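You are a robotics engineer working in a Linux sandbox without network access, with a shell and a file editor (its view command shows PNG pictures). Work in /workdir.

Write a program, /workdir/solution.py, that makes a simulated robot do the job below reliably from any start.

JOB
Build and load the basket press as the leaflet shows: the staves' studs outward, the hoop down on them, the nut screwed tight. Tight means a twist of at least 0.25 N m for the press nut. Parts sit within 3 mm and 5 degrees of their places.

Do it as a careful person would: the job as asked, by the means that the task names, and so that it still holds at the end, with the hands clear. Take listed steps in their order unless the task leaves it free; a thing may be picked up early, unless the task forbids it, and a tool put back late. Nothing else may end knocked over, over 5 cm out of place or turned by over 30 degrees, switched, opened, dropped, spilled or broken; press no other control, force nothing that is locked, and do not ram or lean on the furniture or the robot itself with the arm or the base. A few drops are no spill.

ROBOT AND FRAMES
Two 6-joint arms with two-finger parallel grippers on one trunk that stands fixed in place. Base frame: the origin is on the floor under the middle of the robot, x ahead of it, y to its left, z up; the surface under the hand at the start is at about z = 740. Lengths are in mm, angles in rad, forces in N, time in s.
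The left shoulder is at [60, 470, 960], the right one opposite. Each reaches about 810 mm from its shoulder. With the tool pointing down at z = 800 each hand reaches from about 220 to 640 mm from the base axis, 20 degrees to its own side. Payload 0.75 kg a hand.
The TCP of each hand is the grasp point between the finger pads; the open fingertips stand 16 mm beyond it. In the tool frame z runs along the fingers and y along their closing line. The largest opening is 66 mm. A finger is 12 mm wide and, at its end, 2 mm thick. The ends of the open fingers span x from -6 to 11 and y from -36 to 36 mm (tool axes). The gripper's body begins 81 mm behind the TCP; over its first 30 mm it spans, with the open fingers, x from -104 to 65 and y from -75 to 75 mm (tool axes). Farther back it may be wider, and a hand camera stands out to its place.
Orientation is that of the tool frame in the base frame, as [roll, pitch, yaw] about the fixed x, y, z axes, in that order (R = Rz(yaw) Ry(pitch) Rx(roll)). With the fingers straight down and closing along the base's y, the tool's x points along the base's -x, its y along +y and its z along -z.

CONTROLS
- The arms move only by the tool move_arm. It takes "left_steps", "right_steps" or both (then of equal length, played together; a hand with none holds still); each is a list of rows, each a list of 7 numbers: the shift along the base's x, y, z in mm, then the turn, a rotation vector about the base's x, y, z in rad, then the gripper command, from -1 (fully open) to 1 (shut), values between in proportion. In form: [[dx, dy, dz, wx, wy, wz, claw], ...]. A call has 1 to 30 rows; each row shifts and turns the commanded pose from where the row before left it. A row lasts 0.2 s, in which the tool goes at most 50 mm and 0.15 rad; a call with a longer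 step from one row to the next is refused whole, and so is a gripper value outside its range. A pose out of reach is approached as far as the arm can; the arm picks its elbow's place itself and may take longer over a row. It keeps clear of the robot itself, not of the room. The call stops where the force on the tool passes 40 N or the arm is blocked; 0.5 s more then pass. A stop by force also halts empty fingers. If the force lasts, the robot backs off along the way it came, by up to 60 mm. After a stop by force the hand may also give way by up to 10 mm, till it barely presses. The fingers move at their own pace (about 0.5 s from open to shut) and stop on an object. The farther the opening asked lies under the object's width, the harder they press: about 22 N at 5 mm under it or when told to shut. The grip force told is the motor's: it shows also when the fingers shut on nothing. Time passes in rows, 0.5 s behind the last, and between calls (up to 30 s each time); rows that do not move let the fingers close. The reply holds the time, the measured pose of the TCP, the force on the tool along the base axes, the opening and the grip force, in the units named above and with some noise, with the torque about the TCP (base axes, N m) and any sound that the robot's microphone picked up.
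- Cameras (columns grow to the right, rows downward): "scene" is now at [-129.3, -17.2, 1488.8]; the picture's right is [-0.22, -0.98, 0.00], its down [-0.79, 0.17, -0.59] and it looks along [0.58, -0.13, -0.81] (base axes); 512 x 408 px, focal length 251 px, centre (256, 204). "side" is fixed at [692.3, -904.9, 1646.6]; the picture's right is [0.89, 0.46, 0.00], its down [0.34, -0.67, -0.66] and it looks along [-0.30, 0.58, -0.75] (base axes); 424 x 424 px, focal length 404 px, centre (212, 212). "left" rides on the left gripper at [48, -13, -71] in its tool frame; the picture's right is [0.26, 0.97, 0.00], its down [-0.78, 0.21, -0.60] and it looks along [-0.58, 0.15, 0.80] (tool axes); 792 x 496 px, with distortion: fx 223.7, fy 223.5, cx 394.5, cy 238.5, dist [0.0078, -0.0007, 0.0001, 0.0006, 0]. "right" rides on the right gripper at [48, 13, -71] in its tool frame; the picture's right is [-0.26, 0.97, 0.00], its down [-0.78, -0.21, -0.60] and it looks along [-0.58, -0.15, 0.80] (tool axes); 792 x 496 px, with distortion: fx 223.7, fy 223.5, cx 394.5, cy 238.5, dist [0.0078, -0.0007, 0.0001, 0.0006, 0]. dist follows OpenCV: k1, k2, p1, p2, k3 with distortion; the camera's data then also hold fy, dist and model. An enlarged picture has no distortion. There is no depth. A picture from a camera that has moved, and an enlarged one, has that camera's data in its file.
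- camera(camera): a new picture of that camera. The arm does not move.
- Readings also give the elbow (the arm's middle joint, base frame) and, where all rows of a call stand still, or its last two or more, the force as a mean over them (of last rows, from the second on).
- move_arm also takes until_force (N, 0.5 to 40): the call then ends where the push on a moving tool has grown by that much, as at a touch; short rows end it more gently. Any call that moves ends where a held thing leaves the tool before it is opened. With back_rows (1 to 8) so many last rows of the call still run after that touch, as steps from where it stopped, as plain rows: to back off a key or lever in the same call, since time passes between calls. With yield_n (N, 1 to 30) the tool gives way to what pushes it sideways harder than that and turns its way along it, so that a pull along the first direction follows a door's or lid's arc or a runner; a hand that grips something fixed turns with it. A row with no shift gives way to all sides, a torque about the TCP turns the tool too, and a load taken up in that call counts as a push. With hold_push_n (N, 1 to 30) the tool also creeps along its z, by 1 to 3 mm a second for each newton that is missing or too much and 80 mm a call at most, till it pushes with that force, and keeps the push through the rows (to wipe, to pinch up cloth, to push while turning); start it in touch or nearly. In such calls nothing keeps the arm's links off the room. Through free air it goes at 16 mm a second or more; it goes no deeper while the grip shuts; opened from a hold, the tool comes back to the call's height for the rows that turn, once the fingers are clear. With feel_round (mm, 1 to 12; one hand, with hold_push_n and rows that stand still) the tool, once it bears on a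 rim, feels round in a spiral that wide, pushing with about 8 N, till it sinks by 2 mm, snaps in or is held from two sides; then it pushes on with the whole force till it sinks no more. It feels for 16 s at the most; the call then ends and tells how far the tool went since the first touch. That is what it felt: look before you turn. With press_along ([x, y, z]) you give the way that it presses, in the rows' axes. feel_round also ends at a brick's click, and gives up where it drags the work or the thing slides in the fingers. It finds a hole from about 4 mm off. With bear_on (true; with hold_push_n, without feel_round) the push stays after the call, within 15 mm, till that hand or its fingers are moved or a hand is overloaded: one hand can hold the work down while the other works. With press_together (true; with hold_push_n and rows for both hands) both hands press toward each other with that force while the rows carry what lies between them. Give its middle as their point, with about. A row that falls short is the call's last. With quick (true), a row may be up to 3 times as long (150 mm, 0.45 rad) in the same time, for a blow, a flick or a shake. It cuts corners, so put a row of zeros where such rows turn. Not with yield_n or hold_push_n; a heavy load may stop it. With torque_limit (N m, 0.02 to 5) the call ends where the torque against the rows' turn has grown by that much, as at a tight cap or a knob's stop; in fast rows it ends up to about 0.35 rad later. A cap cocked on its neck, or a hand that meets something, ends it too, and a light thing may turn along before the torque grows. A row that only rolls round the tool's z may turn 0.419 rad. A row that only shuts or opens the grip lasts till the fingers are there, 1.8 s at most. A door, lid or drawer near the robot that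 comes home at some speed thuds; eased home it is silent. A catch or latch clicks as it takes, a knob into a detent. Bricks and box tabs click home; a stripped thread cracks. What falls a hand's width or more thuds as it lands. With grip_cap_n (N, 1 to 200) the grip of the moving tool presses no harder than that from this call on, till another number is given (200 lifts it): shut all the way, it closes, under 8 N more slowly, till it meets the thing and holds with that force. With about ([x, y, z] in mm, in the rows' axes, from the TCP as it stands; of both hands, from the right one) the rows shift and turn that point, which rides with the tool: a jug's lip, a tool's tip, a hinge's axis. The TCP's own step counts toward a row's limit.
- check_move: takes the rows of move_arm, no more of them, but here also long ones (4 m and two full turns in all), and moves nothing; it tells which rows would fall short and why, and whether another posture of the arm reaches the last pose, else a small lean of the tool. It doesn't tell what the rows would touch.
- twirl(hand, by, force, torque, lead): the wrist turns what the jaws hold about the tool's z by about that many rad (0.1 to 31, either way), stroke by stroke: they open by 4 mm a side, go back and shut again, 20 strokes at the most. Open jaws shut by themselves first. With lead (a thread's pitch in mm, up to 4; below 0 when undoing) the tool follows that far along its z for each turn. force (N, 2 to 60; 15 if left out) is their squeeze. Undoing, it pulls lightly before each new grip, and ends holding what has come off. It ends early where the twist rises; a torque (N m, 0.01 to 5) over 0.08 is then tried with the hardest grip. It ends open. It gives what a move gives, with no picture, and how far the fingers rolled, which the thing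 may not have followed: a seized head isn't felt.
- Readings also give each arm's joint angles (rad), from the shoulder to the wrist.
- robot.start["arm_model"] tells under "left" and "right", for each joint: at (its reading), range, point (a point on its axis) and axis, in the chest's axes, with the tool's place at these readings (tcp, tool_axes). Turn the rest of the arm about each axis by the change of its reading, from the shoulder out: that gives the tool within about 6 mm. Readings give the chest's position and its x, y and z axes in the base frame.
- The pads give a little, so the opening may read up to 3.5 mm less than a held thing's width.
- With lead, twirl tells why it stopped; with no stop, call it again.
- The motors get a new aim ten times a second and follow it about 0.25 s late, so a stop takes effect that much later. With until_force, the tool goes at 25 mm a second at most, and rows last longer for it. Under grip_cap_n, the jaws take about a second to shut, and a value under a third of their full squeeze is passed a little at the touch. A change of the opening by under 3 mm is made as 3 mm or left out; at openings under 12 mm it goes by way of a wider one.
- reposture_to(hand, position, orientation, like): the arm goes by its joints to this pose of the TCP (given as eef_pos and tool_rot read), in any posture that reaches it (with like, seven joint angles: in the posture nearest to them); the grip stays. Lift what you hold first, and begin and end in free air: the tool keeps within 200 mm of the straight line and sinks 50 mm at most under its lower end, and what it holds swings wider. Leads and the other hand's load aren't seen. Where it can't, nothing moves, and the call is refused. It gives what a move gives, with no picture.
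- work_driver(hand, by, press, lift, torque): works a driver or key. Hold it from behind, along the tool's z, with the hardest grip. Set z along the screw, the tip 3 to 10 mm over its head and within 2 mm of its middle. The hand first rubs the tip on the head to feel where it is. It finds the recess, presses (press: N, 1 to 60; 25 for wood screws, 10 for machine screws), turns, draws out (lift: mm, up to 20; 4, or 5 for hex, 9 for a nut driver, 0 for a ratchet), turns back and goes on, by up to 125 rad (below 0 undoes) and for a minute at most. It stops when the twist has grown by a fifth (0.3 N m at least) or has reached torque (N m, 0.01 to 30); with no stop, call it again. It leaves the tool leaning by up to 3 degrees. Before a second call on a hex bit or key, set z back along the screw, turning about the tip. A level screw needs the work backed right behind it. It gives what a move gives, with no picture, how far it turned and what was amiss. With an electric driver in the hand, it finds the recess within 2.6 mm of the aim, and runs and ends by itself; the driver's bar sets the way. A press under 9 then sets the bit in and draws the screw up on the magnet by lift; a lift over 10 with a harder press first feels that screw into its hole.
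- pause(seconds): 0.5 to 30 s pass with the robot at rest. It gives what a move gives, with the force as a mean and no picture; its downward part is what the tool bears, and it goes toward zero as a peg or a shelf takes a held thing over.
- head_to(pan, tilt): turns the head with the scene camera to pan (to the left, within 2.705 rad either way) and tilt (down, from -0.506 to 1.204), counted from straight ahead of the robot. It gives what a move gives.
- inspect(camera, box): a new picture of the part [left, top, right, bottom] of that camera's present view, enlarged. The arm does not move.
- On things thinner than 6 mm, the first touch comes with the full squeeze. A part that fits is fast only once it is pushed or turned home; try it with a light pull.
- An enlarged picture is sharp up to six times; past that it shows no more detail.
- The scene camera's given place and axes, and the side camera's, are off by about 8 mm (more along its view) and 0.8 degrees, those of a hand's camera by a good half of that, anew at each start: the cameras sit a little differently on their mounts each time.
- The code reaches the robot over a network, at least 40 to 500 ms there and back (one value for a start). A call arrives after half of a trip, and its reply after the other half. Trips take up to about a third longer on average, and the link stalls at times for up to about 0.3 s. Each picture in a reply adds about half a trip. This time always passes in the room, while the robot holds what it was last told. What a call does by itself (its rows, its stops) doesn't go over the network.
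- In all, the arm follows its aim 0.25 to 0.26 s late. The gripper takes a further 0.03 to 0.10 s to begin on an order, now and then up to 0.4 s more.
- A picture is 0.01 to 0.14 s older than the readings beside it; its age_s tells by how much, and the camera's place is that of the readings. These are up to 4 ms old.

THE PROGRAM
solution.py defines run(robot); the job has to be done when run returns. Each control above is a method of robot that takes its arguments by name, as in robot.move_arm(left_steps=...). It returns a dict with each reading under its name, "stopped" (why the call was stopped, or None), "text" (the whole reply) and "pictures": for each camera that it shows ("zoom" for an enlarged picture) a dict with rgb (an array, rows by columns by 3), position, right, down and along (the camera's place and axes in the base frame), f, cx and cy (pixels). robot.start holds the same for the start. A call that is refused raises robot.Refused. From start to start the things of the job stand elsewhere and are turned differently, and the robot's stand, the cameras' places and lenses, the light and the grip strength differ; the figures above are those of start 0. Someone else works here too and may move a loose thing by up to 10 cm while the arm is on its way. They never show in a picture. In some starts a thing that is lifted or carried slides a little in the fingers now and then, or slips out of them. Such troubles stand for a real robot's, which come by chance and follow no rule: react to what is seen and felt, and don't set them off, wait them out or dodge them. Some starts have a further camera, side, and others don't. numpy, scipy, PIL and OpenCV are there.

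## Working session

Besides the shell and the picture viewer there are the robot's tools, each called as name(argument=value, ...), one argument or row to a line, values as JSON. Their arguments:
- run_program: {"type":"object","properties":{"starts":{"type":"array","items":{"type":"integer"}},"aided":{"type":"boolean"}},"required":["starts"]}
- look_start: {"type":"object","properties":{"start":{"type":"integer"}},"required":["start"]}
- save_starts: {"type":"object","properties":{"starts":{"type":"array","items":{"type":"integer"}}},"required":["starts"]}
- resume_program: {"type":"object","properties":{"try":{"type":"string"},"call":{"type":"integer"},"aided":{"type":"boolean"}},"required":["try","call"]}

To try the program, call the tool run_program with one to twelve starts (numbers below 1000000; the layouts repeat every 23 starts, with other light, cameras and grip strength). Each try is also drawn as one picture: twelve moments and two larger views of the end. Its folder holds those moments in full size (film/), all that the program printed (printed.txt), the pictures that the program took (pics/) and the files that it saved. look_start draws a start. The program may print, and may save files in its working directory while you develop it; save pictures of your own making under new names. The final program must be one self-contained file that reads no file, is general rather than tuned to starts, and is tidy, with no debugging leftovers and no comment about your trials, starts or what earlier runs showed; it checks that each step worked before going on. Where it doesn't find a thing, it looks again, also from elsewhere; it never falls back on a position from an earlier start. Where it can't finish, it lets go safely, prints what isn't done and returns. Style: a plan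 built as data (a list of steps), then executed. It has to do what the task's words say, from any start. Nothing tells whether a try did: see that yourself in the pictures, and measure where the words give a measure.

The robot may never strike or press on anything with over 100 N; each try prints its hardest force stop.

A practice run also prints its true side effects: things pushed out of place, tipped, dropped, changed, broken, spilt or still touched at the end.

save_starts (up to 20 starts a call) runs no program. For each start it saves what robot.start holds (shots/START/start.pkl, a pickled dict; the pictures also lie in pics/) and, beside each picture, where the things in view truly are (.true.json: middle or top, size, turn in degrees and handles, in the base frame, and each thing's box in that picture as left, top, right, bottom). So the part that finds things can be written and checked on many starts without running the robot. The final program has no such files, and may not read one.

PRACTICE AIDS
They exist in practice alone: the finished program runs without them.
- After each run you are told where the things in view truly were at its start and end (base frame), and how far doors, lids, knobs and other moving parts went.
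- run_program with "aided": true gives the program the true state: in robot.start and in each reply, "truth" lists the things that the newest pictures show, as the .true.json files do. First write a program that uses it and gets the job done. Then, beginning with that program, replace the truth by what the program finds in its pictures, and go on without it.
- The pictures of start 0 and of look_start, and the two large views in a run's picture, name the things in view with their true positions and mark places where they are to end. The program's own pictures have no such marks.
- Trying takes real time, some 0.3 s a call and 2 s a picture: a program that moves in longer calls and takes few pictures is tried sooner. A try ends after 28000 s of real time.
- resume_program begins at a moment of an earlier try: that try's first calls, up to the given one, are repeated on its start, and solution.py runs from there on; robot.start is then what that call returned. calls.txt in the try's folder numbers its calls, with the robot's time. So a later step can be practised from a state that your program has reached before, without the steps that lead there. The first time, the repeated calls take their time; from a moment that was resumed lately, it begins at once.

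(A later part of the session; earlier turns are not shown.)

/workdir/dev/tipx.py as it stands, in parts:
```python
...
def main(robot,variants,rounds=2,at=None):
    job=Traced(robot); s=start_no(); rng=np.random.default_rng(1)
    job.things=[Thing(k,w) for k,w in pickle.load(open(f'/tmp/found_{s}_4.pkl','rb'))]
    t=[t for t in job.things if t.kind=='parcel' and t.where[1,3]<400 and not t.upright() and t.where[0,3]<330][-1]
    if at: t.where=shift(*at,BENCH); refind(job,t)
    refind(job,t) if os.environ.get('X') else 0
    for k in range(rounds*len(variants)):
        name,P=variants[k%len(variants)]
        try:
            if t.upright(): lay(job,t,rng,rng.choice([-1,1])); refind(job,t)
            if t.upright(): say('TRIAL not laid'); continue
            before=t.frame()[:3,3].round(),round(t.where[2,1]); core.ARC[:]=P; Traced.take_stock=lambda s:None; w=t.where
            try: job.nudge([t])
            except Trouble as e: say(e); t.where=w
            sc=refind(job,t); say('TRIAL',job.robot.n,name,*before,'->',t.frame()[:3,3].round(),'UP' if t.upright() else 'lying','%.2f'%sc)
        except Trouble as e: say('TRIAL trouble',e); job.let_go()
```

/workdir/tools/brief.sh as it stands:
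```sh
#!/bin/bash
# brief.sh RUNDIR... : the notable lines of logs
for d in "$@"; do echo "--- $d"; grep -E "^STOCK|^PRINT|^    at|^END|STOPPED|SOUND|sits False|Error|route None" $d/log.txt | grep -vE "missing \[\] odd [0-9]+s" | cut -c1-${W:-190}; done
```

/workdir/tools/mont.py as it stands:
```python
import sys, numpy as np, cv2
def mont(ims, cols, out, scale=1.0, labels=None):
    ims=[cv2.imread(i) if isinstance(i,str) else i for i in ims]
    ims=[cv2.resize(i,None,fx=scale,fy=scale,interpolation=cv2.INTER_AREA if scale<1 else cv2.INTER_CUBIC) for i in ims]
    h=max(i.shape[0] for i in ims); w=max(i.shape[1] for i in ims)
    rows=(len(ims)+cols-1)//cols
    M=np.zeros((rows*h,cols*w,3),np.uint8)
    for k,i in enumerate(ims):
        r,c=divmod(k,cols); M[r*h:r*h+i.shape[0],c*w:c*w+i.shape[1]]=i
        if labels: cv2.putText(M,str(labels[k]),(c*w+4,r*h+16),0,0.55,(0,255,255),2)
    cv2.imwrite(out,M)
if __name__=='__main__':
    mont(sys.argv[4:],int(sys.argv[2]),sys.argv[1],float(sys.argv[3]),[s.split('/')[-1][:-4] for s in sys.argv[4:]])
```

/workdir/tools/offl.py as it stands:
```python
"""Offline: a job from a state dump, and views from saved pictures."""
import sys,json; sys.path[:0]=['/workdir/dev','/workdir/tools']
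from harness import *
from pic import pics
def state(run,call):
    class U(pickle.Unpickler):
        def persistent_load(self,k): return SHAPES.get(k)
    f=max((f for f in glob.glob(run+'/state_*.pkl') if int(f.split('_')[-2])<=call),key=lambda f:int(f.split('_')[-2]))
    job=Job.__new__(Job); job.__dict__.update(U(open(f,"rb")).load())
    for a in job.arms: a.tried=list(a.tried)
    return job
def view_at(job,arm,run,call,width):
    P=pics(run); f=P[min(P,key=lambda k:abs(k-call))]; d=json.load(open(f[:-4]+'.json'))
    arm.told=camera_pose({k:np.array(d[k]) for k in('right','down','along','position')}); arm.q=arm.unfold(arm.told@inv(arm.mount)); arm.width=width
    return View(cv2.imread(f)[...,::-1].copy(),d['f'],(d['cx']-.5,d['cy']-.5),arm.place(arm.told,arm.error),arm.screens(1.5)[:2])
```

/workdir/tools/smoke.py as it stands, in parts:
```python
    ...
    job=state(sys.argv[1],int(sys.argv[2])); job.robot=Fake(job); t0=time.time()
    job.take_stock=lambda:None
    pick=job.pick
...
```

run_program(
  starts=[146,149,150,151],
)

```text
start 146: the program ran to its end; ended at 1646 s after 797 calls; force stops 0; side effects: none; picture: runs/061_start146/film.png
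truly, at the start (base frame, mm): oak stave middle [597.0, 382.0, 792.0], turned -80.0 degrees; oak stave middle [576.0, 171.0, 792.0], turned -54.0 degrees; oak stave middle [618.0, -59.0, 747.0], turned -81.0 degrees; oak stave middle [250.0, -28.0, 792.0], turned 175.0 degrees; oak stave middle [607.0, 111.0, 792.0], turned 131.0 degrees; oak stave middle [573.0, 12.0, 792.0], turned 145.0 degrees; oak stave middle [630.0, 281.0, 792.0], turned 20.0 degrees; oak stave middle [437.0, 72.0, 792.0], turned -179.0 degrees; iron hoop middle [545.0, -263.0, 748.0], turned 81.0 degrees; pomace parcel middle [328.0, 188.0, 780.0], turned -178.0 degrees; half board middle [333.0, -197.0, 753.0], turned -117.0 degrees; press block middle [318.0, -573.0, 753.0], turned -124.0 degrees; pomace parcel middle [281.0, 308.0, 780.0], turned 128.0 degrees; half board middle [372.0, -336.0, 753.0], turned 122.0 degrees; press block middle [473.0, -415.0, 753.0], turned -51.0 degrees; press nut middle [373.0, 313.0, 756.0], turned -2.0 degrees
truly, at the end (base frame, mm): oak stave middle [472.0, -92.0, 842.0], turned 45.0 degrees; oak stave middle [388.0, -8.0, 842.0], turned -135.0 degrees; oak stave middle [388.0, -92.0, 842.0], turned -44.0 degrees; oak stave middle [430.0, 9.0, 842.0], turned 180.0 degrees; oak stave middle [430.0, -109.0, 842.0], turned 0.0 degrees; oak stave middle [489.0, -50.0, 842.0], turned 90.0 degrees; oak stave middle [371.0, -50.0, 842.0], turned -90.0 degrees; oak stave middle [472.0, -8.0, 842.0], turned 135.0 degrees; iron hoop middle [430.0, -51.0, 872.0], turned 90.0 degrees; pomace parcel middle [458.0, -50.0, 830.0], turned -90.0 degrees; half board middle [456.0, -50.0, 883.0], turned -90.0 degrees; press block middle [431.0, -71.0, 895.0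], turned 90.0 degrees; pomace parcel middle [403.0, -48.0, 830.0], turned 90.0 degrees; half board middle [406.0, -51.0, 883.0], turned 91.0 degrees; press block middle [430.0, -29.0, 895.0], turned -90.0 degrees; press nut middle [430.0, -50.0, 924.0], turned 12.0 degrees
Trouble: a stave is not where it should be
The press is built and the nut is tight.

start 149: the program ran to its end; ended at 1606 s after 762 calls; force stops 0; side effects: none; picture: runs/061_start149/film.png
truly, at the start (base frame, mm): oak stave middle [630.0, 71.0, 792.0], turned 72.0 degrees; oak stave middle [389.0, 154.0, 792.0], turned -120.0 degrees; oak stave middle [490.0, -37.0, 792.0], turned -73.0 degrees; oak stave middle [583.0, -218.0, 792.0], turned 170.0 degrees; oak stave middle [291.0, 240.0, 792.0], turned 77.0 degrees; oak stave middle [596.0, -59.0, 792.0], turned 97.0 degrees; oak stave middle [603.0, 174.0, 792.0], turned -88.0 degrees; oak stave middle [384.0, 328.0, 792.0], turned -148.0 degrees; iron hoop middle [554.0, -368.0, 748.0], turned -78.0 degrees; pomace parcel middle [303.0, 13.0, 780.0], turned -156.0 degrees; half board middle [315.0, -267.0, 753.0], turned 110.0 degrees; press block middle [334.0, -634.0, 753.0], turned 113.0 degrees; pomace parcel middle [306.0, 109.0, 780.0], turned -41.0 degrees; half board middle [327.0, -485.0, 753.0], turned -74.0 degrees; press block middle [566.0, -621.0, 753.0], turned 56.0 degrees; press nut middle [299.0, -79.0, 756.0], turned 62.0 degrees
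truly, at the end (base frame, mm): oak stave middle [388.0, -192.0, 842.0], turned -45.0 degrees; oak stave middle [430.0, -91.0, 842.0], turned -180.0 degrees; oak stave middle [490.0, -150.0, 842.0], turned 90.0 degrees; oak stave middle [472.0, -108.0, 842.0], turned 135.0 degrees; oak stave middle [472.0, -192.0, 842.0], turned 45.0 degrees; oak stave middle [370.0, -150.0, 842.0], turned -90.0 degrees; oak stave middle [430.0, -209.0, 842.0], turned 0.0 degrees; oak stave middle [388.0, -108.0, 842.0], turned -135.0 degrees; iron hoop middle [429.0, -149.0, 872.0], turned -90.0 degrees; pomace parcel middle [458.0, -151.0, 830.0], turned -90.0 degrees; half board middle [405.0, -150.0, 883.0], turned 90.0 degrees; press block middle [429.0, -129.0, 895.0], turned 90.0 degrees; pomace parcel middle [402.0, -151.0, 830.0], turned 90.0 degrees; half board middle [456.0, -150.0, 883.0], turned -89.0 degrees; press block middle [430.0, -171.0, 895.0], turned -90.0 degrees; press nut middle [430.0, -150.0, 924.0], turned -136.0 degrees
The press is built and the nut is tight.

start 150: the program ran to its end; ended at 2923 s after 1466 calls; force stops 0; side effects: none; picture: runs/061_start150/film.png
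truly, at the start (base frame, mm): oak stave middle [450.0, 383.0, 792.0], turned -115.0 degrees; oak stave middle [638.0, 216.0, 792.0], turned -8.0 degrees; oak stave middle [357.0, 153.0, 792.0], turned -162.0 degrees; oak stave middle [569.0, -197.0, 792.0], turned -84.0 degrees; oak stave middle [584.0, 71.0, 792.0], turned -53.0 degrees; oak stave middle [662.0, -8.0, 792.0], turned 3.0 degrees; oak stave middle [433.0, 252.0, 792.0], turned 64.0 degrees; oak stave middle [629.0, 411.0, 792.0], turned -33.0 degrees; iron hoop middle [701.0, -367.0, 748.0], turned 121.0 degrees; pomace parcel middle [332.0, 29.0, 780.0], turned -161.0 degrees; half board middle [503.0, -304.0, 753.0], turned -41.0 degrees; press block middle [346.0, -293.0, 753.0], turned -163.0 degrees; pomace parcel middle [334.0, 277.0, 780.0], turned -118.0 degrees; half board middle [487.0, -544.0, 753.0], turned 37.0 degrees; press block middle [354.0, -407.0, 753.0], turned 56.0 degrees; press nut middle [376.0, -151.0, 756.0], turned 74.0 degrees
truly, at the end (base frame, mm): oak stave middle [522.0, -92.0, 842.0], turned 45.0 degrees; oak stave middle [438.0, -92.0, 842.0], turned -45.0 degrees; oak stave middle [523.0, -8.0, 842.0], turned 135.0 degrees; oak stave middle [437.0, -7.0, 842.0], turned -135.0 degrees; oak stave middle [420.0, -50.0, 842.0], turned -90.0 degrees; oak stave middle [540.0, -50.0, 842.0], turned 90.0 degrees; oak stave middle [480.0, 10.0, 842.0], turned 180.0 degrees; oak stave middle [480.0, -109.0, 842.0], turned 0.0 degrees; iron hoop middle [480.0, -49.0, 872.0], turned 90.0 degrees; pomace parcel middle [509.0, -50.0, 830.0], turned -89.0 degrees; half board middle [454.0, -49.0, 883.0], turned 90.0 degrees; press block middle [479.0, -72.0, 895.0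], turned 89.0 degrees; pomace parcel middle [453.0, -48.0, 830.0], turned 91.0 degrees; half board middle [506.0, -50.0, 883.0], turned -90.0 degrees; press block middle [479.0, -28.0, 895.0], turned 89.0 degrees; press nut middle [480.0, -50.0, 924.0], turned 72.0 degrees
Trouble: the left arm was stopped on its way: stopped in row 7 (left hand): the held thing
Trouble: the board has left the fingers
Trouble: the fingers do not get round the block
Trouble: the block has left the fingers
The press is built and the nut is tight.

start 151: the program ran to its end; ended at 1921 s after 889 calls; force stops 0; side effects: none; picture: runs/061_start151/film.png
truly, at the start (base frame, mm): oak stave middle [249.0, 43.0, 792.0], turned -85.0 degrees; oak stave middle [388.0, 30.0, 792.0], turned 34.0 degrees; oak stave middle [244.0, 104.0, 792.0], turned 160.0 degrees; oak stave middle [615.0, -316.0, 792.0], turned 121.0 degrees; oak stave middle [531.0, 247.0, 792.0], turned 103.0 degrees; oak stave middle [300.0, -108.0, 792.0], turned -15.0 degrees; oak stave middle [488.0, -73.0, 792.0], turned -142.0 degrees; oak stave middle [488.0, 290.0, 792.0], turned -108.0 degrees; iron hoop middle [516.0, -441.0, 748.0], turned -89.0 degrees; pomace parcel middle [300.0, -27.0, 780.0], turned -165.0 degrees; half board middle [365.0, -528.0, 753.0], turned 132.0 degrees; press block middle [357.0, -419.0, 753.0], turned -90.0 degrees; pomace parcel middle [371.0, 156.0, 780.0], turned -82.0 degrees; half board middle [271.0, -651.0, 753.0], turned 83.0 degrees; press block middle [406.0, -636.0, 753.0], turned 17.0 degrees; press nut middle [294.0, -175.0, 756.0], turned 175.0 degrees
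truly, at the end (base frame, mm): oak stave middle [490.0, -201.0, 842.0], turned 90.0 degrees; oak stave middle [472.0, -243.0, 842.0], turned 45.0 degrees; oak stave middle [388.0, -242.0, 842.0], turned -45.0 degrees; oak stave middle [472.0, -159.0, 842.0], turned 135.0 degrees; oak stave middle [430.0, -260.0, 842.0], turned 0.0 degrees; oak stave middle [430.0, -141.0, 842.0], turned 180.0 degrees; oak stave middle [388.0, -158.0, 842.0], turned -135.0 degrees; oak stave middle [371.0, -200.0, 842.0], turned -91.0 degrees; iron hoop middle [431.0, -199.0, 872.0], turned -90.0 degrees; pomace parcel middle [458.0, -199.0, 830.0], turned -90.0 degrees; half board middle [405.0, -199.0, 883.0], turned 90.0 degrees; press block middle [432.0, -178.0, 895.0], turned 89.0 degrees; pomace parcel middle [403.0, -201.0, 830.0], turned 90.0 degrees; half board middle [455.0, -199.0, 883.0], turned -90.0 degrees; press block middle [430.0, -221.0, 895.0], turned -90.0 degrees; press nut middle [430.0, -200.0, 924.0], turned -163.0 degrees
Trouble: a block is not where it should be
The press is built and the nut is tight.
```

```bash
cd /workdir; sed -i 's/take_stock=lambda s/take_stock=lambda s,**k/; s/take_stock=lambda:/take_stock=lambda **k:/' tools/smoke.py; grep -n "take_stock" tools/smoke.py; tools/brief.sh runs/061_start146 runs/061_start149 runs/061_start150 runs/061_start151; grep -E "^==|^##|PRINT|sits False" runs/061_start150/log.txt | cut -c1-170
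```

```text
37:    job.take_stock=lambda **k:None
--- runs/061_start146
PRINT Trouble: a stave is not where it should be
    at locate < pick < carry_out < fetch < attempt
STOCK 2 9 views missing [] odd stave[ 258. -139.  740.]~board[-18. -93.  -0.  -0.  -0.  27.] stave[ 570. -156.  745.]~stave[-88.   0. -10.  -0.  -1.   0.] stave[596. 378. 744.]~stave[-4.  4.
   STOPPED 786 stopped in row 23 (right hand): the torque grew by the amount asked; the commanded pose is now the measured one
PRINT The press is built and the nut is tight.
END 797 calls t=1646 real 1273
--- runs/061_start149
      sits False [-2.2 -0.7  0.5  0.1  0.6 -0.4]
      sits False [ 0.8  1.9  0.1  0.  -0.4  1.5]
   STOPPED 751 stopped in row 9 (right hand): the torque grew by the amount asked; the commanded pose is now the measured one
PRINT The press is built and the nut is tight.
END 762 calls t=1606 real 1168
--- runs/061_start150
STOCK 1 9 views missing [] odd hoop[ 702. -378.  739.]~hoop[-11.   6.  -1.   0.   0. 179.] 247s
   STOPPED 182 stopped in row 7 (left hand): the held thing left the tool; the commanded pose is now the measured one
   SOUND 182 heard: thud
PRINT Trouble: the left arm was stopped on its way: stopped in row 7 (left hand): the held thing left the tool; the commanded pose is now the measured one
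    at sweep < deliver < carry_out < fill < attempt
STOCK 2 9 views missing ['board'] odd hoop[ 702. -379.  739.]~hoop[-11.   5.  -1.   1.  -0. 179.] stave[644. 213. 739.]~stave[-6.  4. -1. -0.  0. -6.] stave[ 448. -478.  740.]~board[  8.  76
STOCK 3 17 views missing ['board'] odd stave[ 447. -478.  740.]~board[  7.  76.   0.  -0.  -0. 175.] 190s
STOCK 4 17 views missing [] odd stave[ 448. -478.  740.]~board[  8.  75.  -0.   0.  -0. 174.] 158s
PRINT Trouble: the board has left the fingers
    at in_hand < pick < carry_out < fill < attempt
STOCK 5 9 views missing [] odd board[ 549. -258.  740.]~board[ 6. 64.  0.  0.  0. -0.] 48s
      sits False [-1.3 -0.9 -0.3  0.2  1.   6.6]
      sits False [-0.1  2.5 -0.5  0.5 -0.6  3.4]
PRINT Trouble: the fingers do not get round the block
    at pick < carry_out < fill < set_nut < attempt
STOCK 6 9 views missing [] odd block[481. -33. 882.]~stave[-22. 148. 142.  -0.   0. -39.] block[482. -77. 882.]~stave[127.  76. 142.  -0.   0.  -6.] board[508. -55. 870.]~stave[-56. 139. 130
      sits False [ 3.8  0.8 -0.  -0.5 -0.5 -3.3]
      sits False [ 0.5  2.3 -0.4 -0.3 -0.6 -2.4]
      sits False [-0.8 -1.5  0.3  0.1  0.4  0.7]
   STOPPED 1103 stopped in row 5 (right hand): the held thing left the tool; the commanded pose is now the measured one
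PRINT Trouble: the block has left the fingers
    at in_hand < pick < carry_out < fill < set_nut < attempt
STOCK 7 8 views missing [] odd block[ 400. -262.  740.]~block[ -61.  -14.    0.   -0.    0. -106.] 5s
      sits False [-1.5  2.   0.5  0.6 -0.1 -1.3]
   STOPPED 1454 stopped in row 3 (right hand): the torque grew by the amount asked; the commanded pose is now the measured one
PRINT The press is built and the nut is tight.
END 1466 calls t=2923 real 2372
--- runs/061_start151
      sits False [0.5 2.1 0.3 0.3 0.1 0.3]
PRINT Trouble: a block is not where it should be
    at locate < pick < carry_out < fill < set_nut < attempt
STOCK 2 9 views missing [] odd block[ 341. -521.  740.]~board[  21.   14.   -0.   -1.   -0. -102.] block[ 561. -572.  739.]~hoop[132.  42.  -1.   0.   0.  58.] 57s
      route None 0.7s
      route None 0.7s
      route None 0.8s
      route None 1.3s
      route None 0.4s
      route None 0.5s
      route None 0.8s
      route None 0.8s
   STOPPED 866 stopped in row 4 (right hand): the torque grew by the amount asked; the commanded pose is now the measured one
PRINT The press is built and the nut is tight.
END 889 calls t=1921 real 1293
## 0 find_fixtures t=0
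## 10 calibrate t=9
## 62 take_stock t=172
## 100 fetch t=233
== 100 stave 0 right from [664. -13. 740.] to [ 440. -480.  740.] more 1 cost 8.8 w 10 pad [10.  0. 94.] lean 52 swivel 0.67 0 1.1s
## 122 fill parcel 1 t=311
== 122 parcel 1 right from [336.  24. 740.] to [510. -57. 790.] more 0 cost 1.5 w 36.4 pad [15.  0. 71.] lean 30 swivel 0.00 0 2.2s
## 150 fill parcel 0 t=377
== 150 parcel 0 left from [339. 273. 739.] to [455. -56. 790.] more 0 cost 1.5 w 36.4 pad [15.  0. 71.] lean 30 swivel 0.00 0 1.2s
## 174 fill stave 7 t=426
== 174 stave 7 left from [435. 248. 740.] to [523. -16. 790.] more 0 cost 1.5 w 10 pad [ 0.  0. 92.] lean 30 swivel 0.00 0 1.5s
PRINT Trouble: the left arm was stopped on its way: stopped in row 7 (left hand): the held thing left the tool; the commanded pose is now the measured one
== 280 stave 7 left from [360. 146. 742.] to [523. -16. 790.] more 0 cost 2.4 w 10 pad [ 0.  0. 92.] lean 45 swivel 0.00 0 5.4s
## 306 fill stave 6 t=740
== 306 stave 6 right from [ 448. -478.  740.] to [539. -57. 790.] more 0 cost 1.5 w 10 pad [ 0.  0. 92.] lean 30 swivel 0.00 0 1.3s
## 336 fill stave 5 t=789
== 336 stave 0 left from [439. 247. 740.] to [483.   1. 790.] more 0 cost 1.3 w 10 pad [ 0.  0. 92.] lean 30 swivel 0.00 0 0.8s
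## 361 fill stave 4 t=837
== 361 stave 5 left from [459. 377. 739.] to [300.  20. 740.] more 1 cost 3.0 w 10 pad [ 0.  0. 92.] lean 1 swivel 0.00 0 3.3s
== 379 stave 5 right from [300.  22. 740.] to [522. -97. 790.] more 0 cost 1.2 w 10 pad [ 0.  0. 92.] lean 15 swivel 0.00 0 0.9s
## 406 fill stave 3 t=930
== 406 stave 1 right from [ 573. -203.  740.] to [442. -16. 790.] more 0 cost 1.2 w 10 pad [ 0.  0. 92.] lean 15 swivel 0.00 0 1.0s
## 432 fill stave 2 t=972
== 432 stave 4 left from [637. 407. 740.] to [300.  20. 740.] more 1 cost 2.9 w 10 pad [ 0.  0. 92.] lean 15 swivel 0.00 0 2.1s
== 450 stave 4 right from [301.  20. 739.] to [ 482. -113.  790.] more 0 cost 1.0 w 10 pad [ 0.  0. 92.] lean 1 swivel 0.00 0 0.8s
## 475 fill stave 1 t=1067
== 475 stave 2 left from [590.  67. 740.] to [425. -56. 790.] more 0 cost 1.5 w 10 pad [ 0.  0. 92.] lean 30 swivel 0.00 0 0.7s
## 513 fill stave 0 t=1132
== 513 stave 3 left from [644. 211. 740.] to [300.  20. 740.] more 1 cost 3.1 w 10 pad [ 0.  0. 92.] lean 30 swivel 0.00 0 1.0s
== 534 stave 3 right from [304.  19. 739.] to [442. -96. 790.] more 0 cost 1.0 w 10 pad [ 0.  0. 92.] lean 1 swivel 0.00 0 0.6s
## 560 fill hoop 0 t=1225
== 560 hoop 0 right from [ 703. -374.  739.] to [482. -56. 864.] more 0 cost 2.0 w 28.8 pad [77.  0. 15.] lean 45 swivel 0.00 0 1.2s
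## 585 fill board 1 t=1284
== 585 board 1 right from [ 487. -550.  739.] to [508. -56. 870.] more 0 cost 1.1 w 13.4 pad [ 0. -2. 21.] lean 30 swivel 0.00 0 0.4s
## 609 fill board 0 t=1326
== 609 board 0 right from [ 504. -310.  739.] to [457. -56. 870.] more 0 cost 0.5 w 13.4 pad [ 0. -2. 21.] lean 15 swivel 0.00 0 0.5s
PRINT Trouble: the board has left the fingers
== 656 board 0 right from [ 549. -258.  740.] to [457. -56. 870.] more 0 cost 1.1 w 13.4 pad [ 0. -2. 21.] lean 15 swivel 0.00 0 0.6s
## 685 fill block 1 t=1487
== 685 block 0 right from [ 347. -299.  740.] to [482. -35. 882.] more 0 cost 1.2 w 26 pad [  0. -21.  24.] lean 15 swivel 0.00 0 0.6s
      sits False [-1.3 -0.9 -0.3  0.2  1.   6.6]
== 711 block 0 right from [481. -34. 882.] to [482. -35. 882.] more 0 cost 2.1 w 26 pad [  0. -21.  24.] lean 15 swivel 0.00 0 0.3s
## 732 fill block 0 t=1557
== 732 block 1 right from [ 353. -413.  740.] to [483. -78. 882.] more 0 cost 1.2 w 26 pad [ 0. 21. 24.] lean 15 swivel 0.00 0 0.5s
## 801 set_nut t=1646
      sits False [-0.1  2.5 -0.5  0.5 -0.6  3.4]
== 806 block 0 right from [482. -33. 882.] to [ 520. -460.  740.] more 1 cost 6.8 w 26 pad [ 0. 21. 24.] lean 15 swivel 0.00 0 1.0s
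PRINT Trouble: the fingers do not get round the block
== 854 block 0 right from [481. -33. 882.] to [ 440. -300.  740.] more 1 cost 3.9 w 26 pad [ 0. 21. 24.] lean 15 swivel 0.00 0 1.0s
== 876 block 0 right from [482. -77. 882.] to [ 400. -420.  740.] more 1 cost 3.8 w 26 pad [ 0. 21. 24.] lean 15 swivel 0.00 0 1.1s
== 894 board 1 right from [508. -55. 870.] to [508. -56. 870.] more 0 cost 1.7 w 13.4 pad [ 0. -2. 21.] lean 30 swivel 0.00 0 0.3s
== 919 block 0 right from [ 400. -418.  739.] to [482. -35. 882.] more 0 cost 1.2 w 26 pad [  0. -21.  24.] lean 15 swivel 0.00 0 0.5s
== 939 block 1 right from [ 442. -299.  739.] to [483. -78. 882.] more 0 cost 1.2 w 26 pad [  0. -21.  24.] lean 15 swivel 0.00 0 0.5s
      sits False [ 3.8  0.8 -0.  -0.5 -0.5 -3.3]
      sits False [ 0.5  2.3 -0.4 -0.3 -0.6 -2.4]
== 975 block 0 right from [482. -33. 882.] to [ 520. -300.  740.] more 1 cost 6.8 w 26 pad [ 0. 21. 24.] lean 15 swivel 0.00 0 1.1s
== 992 block 0 right from [480. -77. 882.] to [ 400. -260.  740.] more 1 cost 6.6 w 26 pad [ 0. 21. 24.] lean 1 swivel 0.00 0 1.1s
== 1010 board 0 right from [456. -52. 870.] to [457. -56. 870.] more 0 cost 0.9 w 13.4 pad [ 0. -2. 21.] lean 15 swivel 0.00 0 0.5s
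== 1058 block 0 right from [ 521. -300.  739.] to [482. -35. 882.] more 0 cost 1.2 w 26 pad [  0. -21.  24.] lean 15 swivel 0.00 0 0.5s
      sits False [-0.8 -1.5  0.3  0.1  0.4  0.7]
== 1077 block 0 right from [480. -34. 882.] to [482. -35. 882.] more 0 cost 2.0 w 26 pad [  0. -21.  24.] lean 15 swivel 0.00 0 0.3s
== 1097 block 1 right from [ 399. -260.  740.] to [483. -78. 882.] more 0 cost 1.2 w 26 pad [ 0. 21. 24.] lean 15 swivel 0.00 0 0.5s
PRINT Trouble: the block has left the fingers
== 1139 block 1 right from [ 400. -262.  740.] to [483. -78. 882.] more 0 cost 1.2 w 26 pad [  0. -21.  24.] lean 15 swivel 0.00 0 0.8s
      sits False [-1.5  2.   0.5  0.6 -0.1 -1.3]
== 1170 block 0 right from [481. -35. 882.] to [ 520. -300.  740.] more 1 cost 11.3 w 26 pad [ 0. 21. 24.] lean 15 swivel 0.00 0 1.0s
== 1187 block 0 right from [482. -77. 882.] to [ 420. -420.  740.] more 1 cost 5.3 w 26 pad [ 0. 21. 24.] lean 15 swivel 0.00 0 1.0s
== 1204 board 1 right from [510. -55. 871.] to [508. -56. 870.] more 0 cost 1.8 w 13.4 pad [ 0. -2. 21.] lean 30 swivel 0.00 0 0.3s
== 1231 block 0 right from [ 521. -300.  740.] to [482. -35. 882.] more 0 cost 1.2 w 26 pad [  0. -21.  24.] lean 15 swivel 0.00 0 0.5s
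== 1263 block 1 right from [ 419. -421.  740.] to [483. -78. 882.] more 0 cost 1.2 w 26 pad [ 0. 21. 24.] lean 15 swivel 0.00 0 0.5s
== 1291 nut 0 right from [ 378. -157.  741.] to [482. -56. 920.] more 0 cost 0.8 w 26 pad [ 0.  0. 16.] lean 15 swivel 0.00 0 0.8s
## 1313 tighten t=2550
PRINT The press is built and the nut is tight.
```

```bash
cd /workdir; sed -n '/^## 585 fill board/,/^== 854/p' runs/061_start150/log.txt | cut -c1-170
```

```text
## 585 fill board 1 t=1284
== 585 board 1 right from [ 487. -550.  739.] to [508. -56. 870.] more 0 cost 1.1 w 13.4 pad [ 0. -2. 21.] lean 30 swivel 0.00 0 0.4s
   588 locate 0.60/234 [-2.   0.6  0.2  0.6  0.6 -0.1] | 0.14/235 [-4.6 -0.8  0.3  0.1 -0.2 -7.8] | 0.07/234 [-9.2 -4.6  0.  -0.2 -0.  -5.9] | 0.16/246 [-12.5 -16.   -0.2
      grip 592 w 12.8 F [ 2.6 -1.4  7.6]
   594 in_hand 0.56/218 [-0.5 -0.5  0.5 -0.1  2.4 -0. ]
   597 gauge 0.57/200 [ 0.7 -0.4  0.  -0.1 -2.3 -0.3] | 0.56/354 [ 0.1 -0.2  0.3 -0.4 -0.1  0.4]
      off [-0.3 13.6 39.6  2.6  0.1 -0.3] held [ 0.4 -0.  -0.6 -0.1 -0.1  0.3] w 12.8 F [ 0.9 -0.3  0.6]
   600 gauge 0.61/166 [-0.1 -0.3 -1.3 -0.2 -1.9 -0.2] | 0.44/400 [ 0.2  1.   0.1  0.2 -0.1 -0. ]
      off [-1.1 -0.1 17.5  1.1  0.   0.2] held [0.3 0.2 0.7 1.8 0.1 0.3] w 12.8 F [ 1.1  0.8 -0.2]
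   602 gauge 0.75/135 [-0.1 -0.4  1.5  0.9  0.8  0.1] | 0.45/369 [ 0.2  0.6  0.3  0.2 -0.1 -0.2]
      off [-1.3  2.8  4.8 -0.6 -1.  -0.5] held [ 0.7  0.8 -0.6  1.1 -0.8 -0.5] w 12.8 F [-4.4 -5.5 -1. ]
   604 gauge 0.74/150 [ 0.1 -0.2 -1.9 -0.4 -0.9 -0.2] | 0.52/341 [ 0.5  1.3 -0.6 -0.  -0.  -0.3]
      off [-0.4  0.7  2.7  1.1  1.   1.2] held [0.  0.  1.1 2.  0.3 0.4] w 12.8 F [ 6.   6.3 -0.7]
   609 confirm 0.50/620 [ 0.   0.3  0.6  0.   0.  -0.1] | 0.71/213 [-0.1  1.1 -0.6  0.6  0.   0.7]
      sits True [-0.1  1.3  0.   0.   0.   0.7]
## 609 fill board 0 t=1326
== 609 board 0 right from [ 504. -310.  739.] to [457. -56. 870.] more 0 cost 0.5 w 13.4 pad [ 0. -2. 21.] lean 15 swivel 0.00 0 0.5s
   612 locate 0.64/238 [-0.7  0.4  0.6  0.9  0.2  0. ] | 0.65/234 [ -0.7   0.4   0.6   0.8   0.3 -14.9] | 0.05/240 [-15.6   6.4   0.6  -0.    0.1   3.1] | 0.27/237 [-19.4
      grip 615 w 0.0 F [0.9 0.7 1. ]
PRINT Trouble: the board has left the fingers
    at in_hand < pick < carry_out < fill < attempt
STOCK 5 9 views missing [] odd board[ 549. -258.  740.]~board[ 6. 64.  0.  0.  0. -0.] 48s
== 656 board 0 right from [ 549. -258.  740.] to [457. -56. 870.] more 0 cost 1.1 w 13.4 pad [ 0. -2. 21.] lean 15 swivel 0.00 0 0.6s
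   660 locate 0.74/205 [ 0.2 -0.4 -0.4  0.4  0.  -0.2] | 0.74/205 [  0.2  -0.4  -0.4   0.4   0.1 -15.2] | 0.30/155 [-18.4   6.   -0.5   0.    0.1  15.2] | 0.30/155 [-18.4
      grip 666 w 13.0 F [-0.6  0.2  6.9]
   668 in_hand 0.69/146 [-0.6 -0.1 -0.3  0.2  0.5 -1. ]
   671 gauge 0.71/182 [ 0.2 -0.2 -0.  -0.   0.5 -1. ] | 0.48/647 [ 0.4 -0.1 -0.3  0.2 -0.  -0.1]
      off [ 1.5 14.3 39.2 -0.4  0.2  0. ] held [ 0.1  0.1  0.2 -1.   0.3  1. ] w 12.8 F [ 0.4 -0.1  0.6]
   676 gauge 0.80/152 [ 0.1 -0.5  0.1 -0.4  0.3 -0.9] | 0.50/557 [ 0.3 -0.3 -0.1  0.2 -0.   0.4]
      off [ 0.7  1.  16.1 -0.2  0.1 -0.6] held [ 0.2 -0.1  0.1 -1.3  0.6  0.8] w 12.8 F [-0.6  0.6 -0.9]
   678 gauge 0.80/156 [ 0.1 -0.2 -0.1  0.2 -0.1 -0.7] | 0.44/578 [ 0.2 -0.3  0.2  0.1  0.   0.4]
      off [-0.   1.1  5.5  0.4 -0.4  0.1] held [ 0.2 -0.1  0.2 -1.2  0.   0.7] w 12.8 F [-0.6 -0.6  1.1]
   680 gauge 0.77/144 [-0.  -0.4 -0.8  1.1 -0.3 -0.5] | 0.44/541 [ 0.4 -0.3  0.   0.1  0.1  0.3]
      off [-0.8 -0.7  1.3  0.2 -1.   0. ] held [ 0.7  0.2  1.  -0.9 -0.9  0.8] w 12.8 F [-0.6 -1.6  3.3]
   685 confirm 0.48/737 [ 0.4 -0.3 -0.1  0.3 -0.1 -0.1] | 0.80/200 [-1.1  0.2  0.2 -0.5 -0.4  0.5]
      sits True [-1.   0.   0.   0.   0.   0.5]
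## 685 fill block 1 t=1487
== 685 block 0 right from [ 347. -299.  740.] to [482. -35. 882.] more 0 cost 1.2 w 26 pad [  0. -21.  24.] lean 15 swivel 0.00 0 0.6s
   687 locate 0.72/180 [-0.2  1.6 -0.5  0.5  0.2  0.2] | 0.72/180 [ -0.2   1.6  -0.5   0.5   0.1 -14.8] | 0.10/143 [-10.9 -12.4  -0.9   0.2   0.3  -3.3] | 0.06/159 [-2.2 
      grip 690 w 25.0 F [-1.3 -0.4  2.5]
   692 in_hand 0.89/136 [-0.4 -0.5 -2.1 -0.   1.   0.6]
   695 gauge 0.93/125 [-0.   0.1  0.9 -0.1 -0.6  0.4] | 0.58/718 [-0.1  0.8 -0.4  0.1  0.1 -0.1]
      off [-13.2  -1.3  32.8   0.8  -0.    0.4] held [-0.  -0.1  1.2 -0.4  0.2 -0.4] w 25.0 F [0.8 0.  1.3]
   699 gauge 0.82/127 [ 0.3 -0.2 -0.2 -0.   0.   0.2] | 0.51/667 [-0.1  0.6 -0.1  0.2  0.  -0. ]
      off [-1.4 -1.1  7.1 -0.1 -0.1  0.1] held [ 0.2 -0.5  1.3 -0.4  0.1 -0.2] w 25.0 F [6.8 7.  0.7]
   701 gauge 0.80/117 [-0.1  0.  -0.3 -0.1 -0.   0.1] | 0.52/672 [-0.4  0.9  0.3  0.2 -0.   0. ]
      off [-0.5 -2.1  1.5 -0.2 -0.   0.3] held [-0.  -0.5  1.6 -0.4  0.1 -0.1] w 25.0 F [6.1 8.4 0.2]
   703 gauge 0.83/127 [ 0.1 -0.1  0.   0.   0.1  0.2] | 0.51/662 [-0.2  0.7  0.3  0.2 -0.   0. ]
      off [-0.3 -2.2  8.8 -0.3  0.   0.2] held [ 0.2 -0.7  1.5 -0.6  0.  -0.2] w 25.0 F [ 0.5  1.  -3. ]
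   706 gauge 0.82/124 [-0.2 -0.   0.  -0.1 -0.1  0.2] | 0.51/648 [-0.2  0.7  0.2  0.2  0.   0. ]
      off [ 0.7 -0.   1.  -0.1 -0.1 -0. ] held [ 0.1 -0.5  1.5 -0.5  0.1 -0.2] w 25.0 F [-2.9 -4.  -0.1]
   711 confirm 0.36/1078 [ 0.4  0.6  0.4 -0.  -0.  -0.1] | 0.77/141 [-1.  -1.  -0.3  0.2  1.   6.6]
      sits False [-1.3 -0.9 -0.3  0.2  1.   6.6]
== 711 block 0 right from [481. -34. 882.] to [482. -35. 882.] more 0 cost 2.1 w 26 pad [  0. -21.  24.] lean 15 swivel 0.00 0 0.3s
   713 locate 0.75/173 [-0.1 -0.1  1.5 -0.7 -0.  -0. ] | 0.21/115 [ 2.6 -6.  -0.1 -0.1  0.1 -3.8] | 0.18/112 [ 10.7 -12.2  -0.2   0.1   0.2  -4.3] | 0.12/99 [ 0.7  0.1 -3
      grip 717 w 25.0 F [ 4.5  3.9 -0.6]
   719 in_hand 0.88/126 [-0.7 -0.  -0.5  0.3  0.4  0.1]
   721 gauge 0.93/122 [ 0.1  0.1  0.6  0.3 -0.1  0. ] | 0.36/740 [0.6 0.  0.7 0.3 0.1 0.1]
      off [-11.   -1.3  29.7  -0.3  -0.3   0.1] held [ 0.1  0.4 -0.  -0.3 -0.3 -0.1] w 25.0 F [-5.1 -6.8 -2.4]
   725 gauge 0.84/122 [-0.1  0.1 -0.5  0.2 -0.2 -0.2] | 0.31/659 [ 0.2  0.8 -0.1  0.2  0.1 -0. ]
      off [-1.1 -0.7  7.5  0.1  0.1  0.4] held [-0.   0.5  0.5 -0.1 -0.3  0.1] w 25.0 F [5.8 7.8 0.2]
   727 gauge 0.80/102 [ 0.4  0.2  0.1  0.2  0.2 -0.2] | 0.32/656 [ 0.1  0.5  0.   0.1  0.  -0. ]
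      off [ 0.7 -0.9  0.4  0.1 -0.1  0. ] held [-0.2  0.   0.3 -0.2 -0.2  0.1] w 25.0 F [-0.4 -0.9  2.3]
   732 confirm 0.34/1095 [-0.2  0.9  0.4 -0.1 -0.  -0.1] | 0.71/180 [ 0.7 -1.1  0.   0.2 -0.2  0.6]
      sits True [ 0.8 -1.   0.   0.   0.   0.6]
## 732 fill block 0 t=1557
== 732 block 1 right from [ 353. -413.  740.] to [483. -78. 882.] more 0 cost 1.2 w 26 pad [ 0. 21. 24.] lean 15 swivel 0.00 0 0.5s
   735 locate 0.70/180 [-0.4  0.4 -0.1 -0.1  0.5  0.6] | 0.70/180 [ -0.4   0.4  -0.1  -0.2   0.5 -14.4] | 0.07/146 [ -3.5 -11.4  -0.5   0.1   0.1  -3.9] | 0.07/158 [-2.7 
      grip 738 w 25.0 F [1.1 0.  3.9]
   740 in_hand 0.82/133 [-0.3 -0.4 -0.9  0.6 -0.1 -0.2]
   743 gauge 0.90/109 [ 0.2  0.2  0.8  0.3  4.2 -0.5] | 0.37/518 [ 0.  -0.1  0.2  0.   0.1 -0.2]
      off [-11.1   1.5  28.7   4.   -0.2   0.5] held [ 0.2  1.6 -1.4  4.2  0.4  0.4] w 24.8 F [-4.7 -4.1 -1.3]
   748 gauge 0.89/105 [-0.4 -0.2  0.1 -0.2  0.4 -0.5] | 0.34/539 [-0.3 -0.4  0.4  0.  -0.1 -0.1]
      off [ 0.8 -1.1 14.4 -0.2 -0.6  0.5] held [-0.   1.4 -1.5  4.6  0.   0.6] w 24.8 F [-1.5 -1.6  9.9]
   750 gauge 0.87/108 [ 0.2  0.2 -0.2  0.1 -0.  -0.5] | 0.34/535 [-0.2 -0.2  0.6  0.  -0.  -0.1]
      off [ 0.8 -1.6 20.9 -0.2 -0.3  0.2] held [ 0.3  1.6 -1.4  4.6  0.2  0.5] w 24.8 F [ 0.5  0.2 -4.1]
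   754 gauge 0.85/109 [ 0.1 -0.  -0.2 -0.3  0.5 -0.6] | 0.35/541 [-0.  -0.8  0.3  0.1  0.  -0.2]
      off [-0.2 -0.2 14.4  0.  -0.6  0.4] held [ 0.2  1.9 -1.3  5.1 -0.1  0.7] w 24.8 F [-0.1  1.  10.5]
   756 gauge 0.87/113 [-0.4 -0.1 -0.1 -0.3  0.2 -0.5] | 0.36/536 [-0.3 -0.2  1.1  0.1 -0.1  0.1]
      off [-0.4 -0.6 20.5  0.4 -0.2 -0.1] held [ 0.1  1.6 -1.2  5.3 -0.1  0.6] w 24.8 F [ 0.1  1.  -3. ]
   761 gauge 0.86/112 [ 0.2 -0.1  0.2  0.  -0.1 -0.6] | 0.36/542 [-0.1 -0.8  0.2  0.   0.2 -0.1]
      off [-1.9 -0.1 14.9 -0.5 -0.2  0.3] held [-0.   1.7 -1.4  5.2  0.2  0.5] w 24.8 F [-1.4 -1.9  7.7]
   763 gauge 0.90/110 [-0.3  0.   0.2 -0.   0.1 -0.5] | 0.33/550 [-0.2 -0.8  0.5 -0.   0.1 -0.1]
      off [-1.2 -0.5 21.5 -0.3 -0.2  0.4] held [ 0.1  1.4 -1.5  5.3  0.1  0.4] w 24.8 F [ 0.7 -0.4 -3. ]
   766 gauge 0.86/102 [ 0.4 -0.1 -0.3 -0.5  1.3 -0.6] | 0.34/517 [ 0.1 -1.3  0.2  0.1  0.1 -0.2]
      off [ 1.2 -0.9 14.3  0.4 -0.7  0.5] held [ 0.3  2.4 -1.7  6.6 -0.2  0.7] w 24.8 F [ 0.5  1.  12.5]
   768 gauge 0.85/106 [-0.3  0.1 -0.1 -0.6  0.1 -0.4] | 0.35/528 [-0.1 -0.6  1.1  0.1 -0.   0.1]
      off [ 1.3 -0.7 21.3  0.5 -0.6  0.3] held [ 0.4  2.2 -1.6  6.7 -0.4  0.6] w 24.8 F [ 1.2  0.4 -2.6]
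   773 gauge 0.84/110 [-0.  -0.2  0.2 -0.5  1.6 -0.5] | 0.35/539 [ 0.2 -1.5  0.1  0.2  0.2 -0.3]
      off [-1.1  0.9 14.   1.1 -0.3  0.6] held [ 0.1  2.8 -2.3  8.3 -0.3  0.6] w 24.8 F [-0.4 -0.3 10.6]
   775 gauge 0.89/109 [-0.  -0.1 -0.3 -0.5 -0.  -0.4] | 0.34/538 [ 0.  -0.5  1.   0.  -0.   0.2]
      off [-1.3  0.8 20.7  1.3 -0.1 -0.1] held [ 0.2  2.9 -2.   8.3 -0.4  0.5] w 24.8 F [-0.4  0.9 -2.5]
   778 gauge 0.89/99 [-0.2  0.2  0.  -0.5  0.6 -0.4] | 0.36/484 [ 0.5 -0.6  1.2  0.1 -0.1  0.3]
      off [ 0.4 -2.7 13.6 -0.  -0.   0.1] held [ 0.5  2.9 -2.2  8.8 -0.3  0.6] w 24.8 F [-0.3  1.8  9.2]
   780 gauge 0.89/108 [ 0.1 -0.  -0.3 -0.3  0.  -0.4] | 0.36/482 [ 0.3 -0.6  1.2  0.1  0.1  0.2]
      off [ 0.8 -2.4 21.4  0.3  0.   0.1] held [ 0.2  3.  -1.9  8.8 -0.1  0.5] w 24.8 F [ 1.1  0.2 -1.9]
   784 gauge 0.89/97 [-0.2  0.2  0.1 -1.   1.7 -0.4] | 0.37/468 [ 0.5 -1.   1.2  0.1 -0.   0.1]
      off [-0.2 -1.9 13.4  0.7 -0.7  0.3] held [ 0.7  3.6 -2.5 10.5 -0.8  0.7] w 24.8 F [-0.2 -0.3 11. ]
   786 gauge 0.91/103 [-0.5  0.1 -1.  -0.9  0.1 -0.3] | 0.34/477 [ 0.4 -1.5  0.8  0.   0.3  0.1]
      off [-0.6 -1.1 23.1  0.8 -0.9  0.2] held [ 0.6  3.5 -1.5 10.6 -0.7  0.6] w 24.8 F [ 0.4  0.7 -3.2]
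   789 gauge 0.81/98 [ 0.8  0.2  1.1 -0.   0.  -0.5] | 0.34/475 [ 0.6 -0.4  1.1 -0.2  0.2 -0. ]
      off [-3.7  0.3  4.6  0.3  1.3  0.1] held [ 0.3  4.  -2.7 10.6  0.1  0.5] w 24.8 F [-0.5 -0.2  1.4]
   791 gauge 0.86/78 [-0.1 -0.   0.1 -0.5  0.  -0.3] | 0.34/487 [ 0.6 -0.4  0.9  0.   0.1  0.1]
      off [ 0.6  1.7  0.7  0.1 -0.5 -0.1] held [ 0.3  3.9 -2.8 10.7 -0.4  0.4] w 24.8 F [2.4 2.9 0.6]
   793 gauge 0.89/84 [ 0.1  0.2 -0.4 -0.6 -0.  -0.3] | 0.32/530 [ 0.1 -1.   0.6  0.1 -0.   0.3]
      off [ 0.9  3.   9.4  0.1 -0.3 -0.5] held [ 0.6  4.1 -2.4 10.7 -0.4  0.5] w 24.8 F [ 0.5  0.5 -3.5]
   796 gauge 0.86/80 [-0.2  0.2  0.1 -0.6 -0.  -0.4] | 0.34/458 [ 0.8 -0.5  1.3  0.2  0.1 -0. ]
      off [-0.4 -1.   0.8 -0.3 -0.   0.3] held [ 0.6  3.9 -2.5 10.6 -0.4  0.6] w 24.8 F [0.  0.8 0.2]
   801 confirm 0.32/828 [-0.1 -0.9  0.2 -0.1  0.1  0.2] | 0.73/115 [ 0.   0.5 -0.   0.2 -0.3 -0.3]
      sits True [ 0.1  0.6  0.   0.   0.  -0.3]
## 801 set_nut t=1646
   803 confirm 0.80/382 [-0.1  0.2 -0.1  0.1  0.1  0. ] | 0.84/62 [-0.3  2.4 -0.5  0.5 -0.6  3.4]
      sits False [-0.1  2.5 -0.5  0.5 -0.6  3.4]
   804 confirm 0.77/382 [ 0.2 -0.1 -0.  -0.  -0.1  0. ] | 0.78/147 [ 1.8  0.2  0.  -0.3  0.2 -2. ]
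      sits True [ 1.7  0.1  0.   0.   0.  -2. ]
   805 confirm 0.77/383 [ 0.2 -0.1 -0.  -0.  -0.1 -0. ] | 0.78/109 [-0.  -0.3  0.1 -0.4 -0.6  0.2]
      sits True [ 0.1 -0.4  0.   0.   0.   0.2]
   806 confirm 0.72/379 [ 0.2  0.1  0.  -0.1 -0.  -0. ] | 0.76/130 [ 0.3  0.   0.1 -0.1 -0.2  1. ]
      sits True [ 0.3 -0.   0.   0.   0.   1. ]
== 806 block 0 right from [482. -33. 882.] to [ 520. -460.  740.] more 1 cost 6.8 w 26 pad [ 0. 21. 24.] lean 15 swivel 0.00 0 1.0s
   808 locate 0.71/172 [ 0.   0.3  0.8  0.1 -0.   0.3] | 0.29/120 [  0.4  14.    0.7   0.7   0.  -13.2] | 0.16/112 [ 14.1 -16.4   1.7   0.4   0.1   2.7] | 0.15/106 [-16.6
      settle False 5 [-1.7  0.3 -4.3 -0.1  0.1  0.2]
PRINT Trouble: the fingers do not get round the block
    at pick < carry_out < fill < set_nut < attempt
STOCK 6 9 views missing [] odd block[481. -33. 882.]~stave[-22. 148. 142.  -0.   0. -39.] block[482. -77. 882.]~stave[127.  76. 142.  -0.   0.  -6.] board[508. -55. 870.]
== 854 block 0 right from [481. -33. 882.] to [ 440. -300.  740.] more 1 cost 3.9 w 26 pad [ 0. 21. 24.] lean 15 swivel 0.00 0 1.0s
```

```bash
cd /workdir; cat tools/sheet.py; python3 tools/sheet.py runs/061_start150 700 760 3 0.66; ls runs/061_start150 | sed -n '/o0695/,/o0761/p' | tr '\n' ' '
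```

```text
"""Offline: contact sheet of a run's close-up pictures between two picture numbers. usage: run a b [cols scale]"""
import sys,json,glob; sys.path.insert(0,'/workdir/tools')
from mont import mont
run=sys.argv[1]; a,b=int(sys.argv[2]),int(sys.argv[3]); cols=int(sys.argv[4]) if len(sys.argv)>4 else 10; sc=float(sys.argv[5]) if len(sys.argv)>5 else .24
L=sorted((int(f.split('/')[-1].split('_')[0]),f) for f in glob.glob(run+'/pics/*_zoom.json'))
K=[]
for n,f in L:
    d=json.load(open(f))
    if a<=n<=b and d['position'][0]>50 and d['position'][2]<1125: K.append((n,f[:-4]+'png'))
print(len(K),L[-1][0]); K=K[:90]
mont([f for n,f in K],cols,'/tmp/m.png',sc,[n for n,f in K])
14 1513
o0695_gauge.jpg o0699_gauge.jpg o0701_gauge.jpg o0703_gauge.jpg o0706_gauge.jpg o0711_confirm.jpg o0713_locate.jpg o0719_in_hand.jpg o0721_gauge.jpg o0725_gauge.jpg o0727_gauge.jpg o0732_confirm.jpg o0735_locate.jpg o0740_in_hand.jpg o0743_gauge.jpg o0748_gauge.jpg o0750_gauge.jpg o0754_gauge.jpg o0756_gauge.jpg o0761_gauge.jpg 
```

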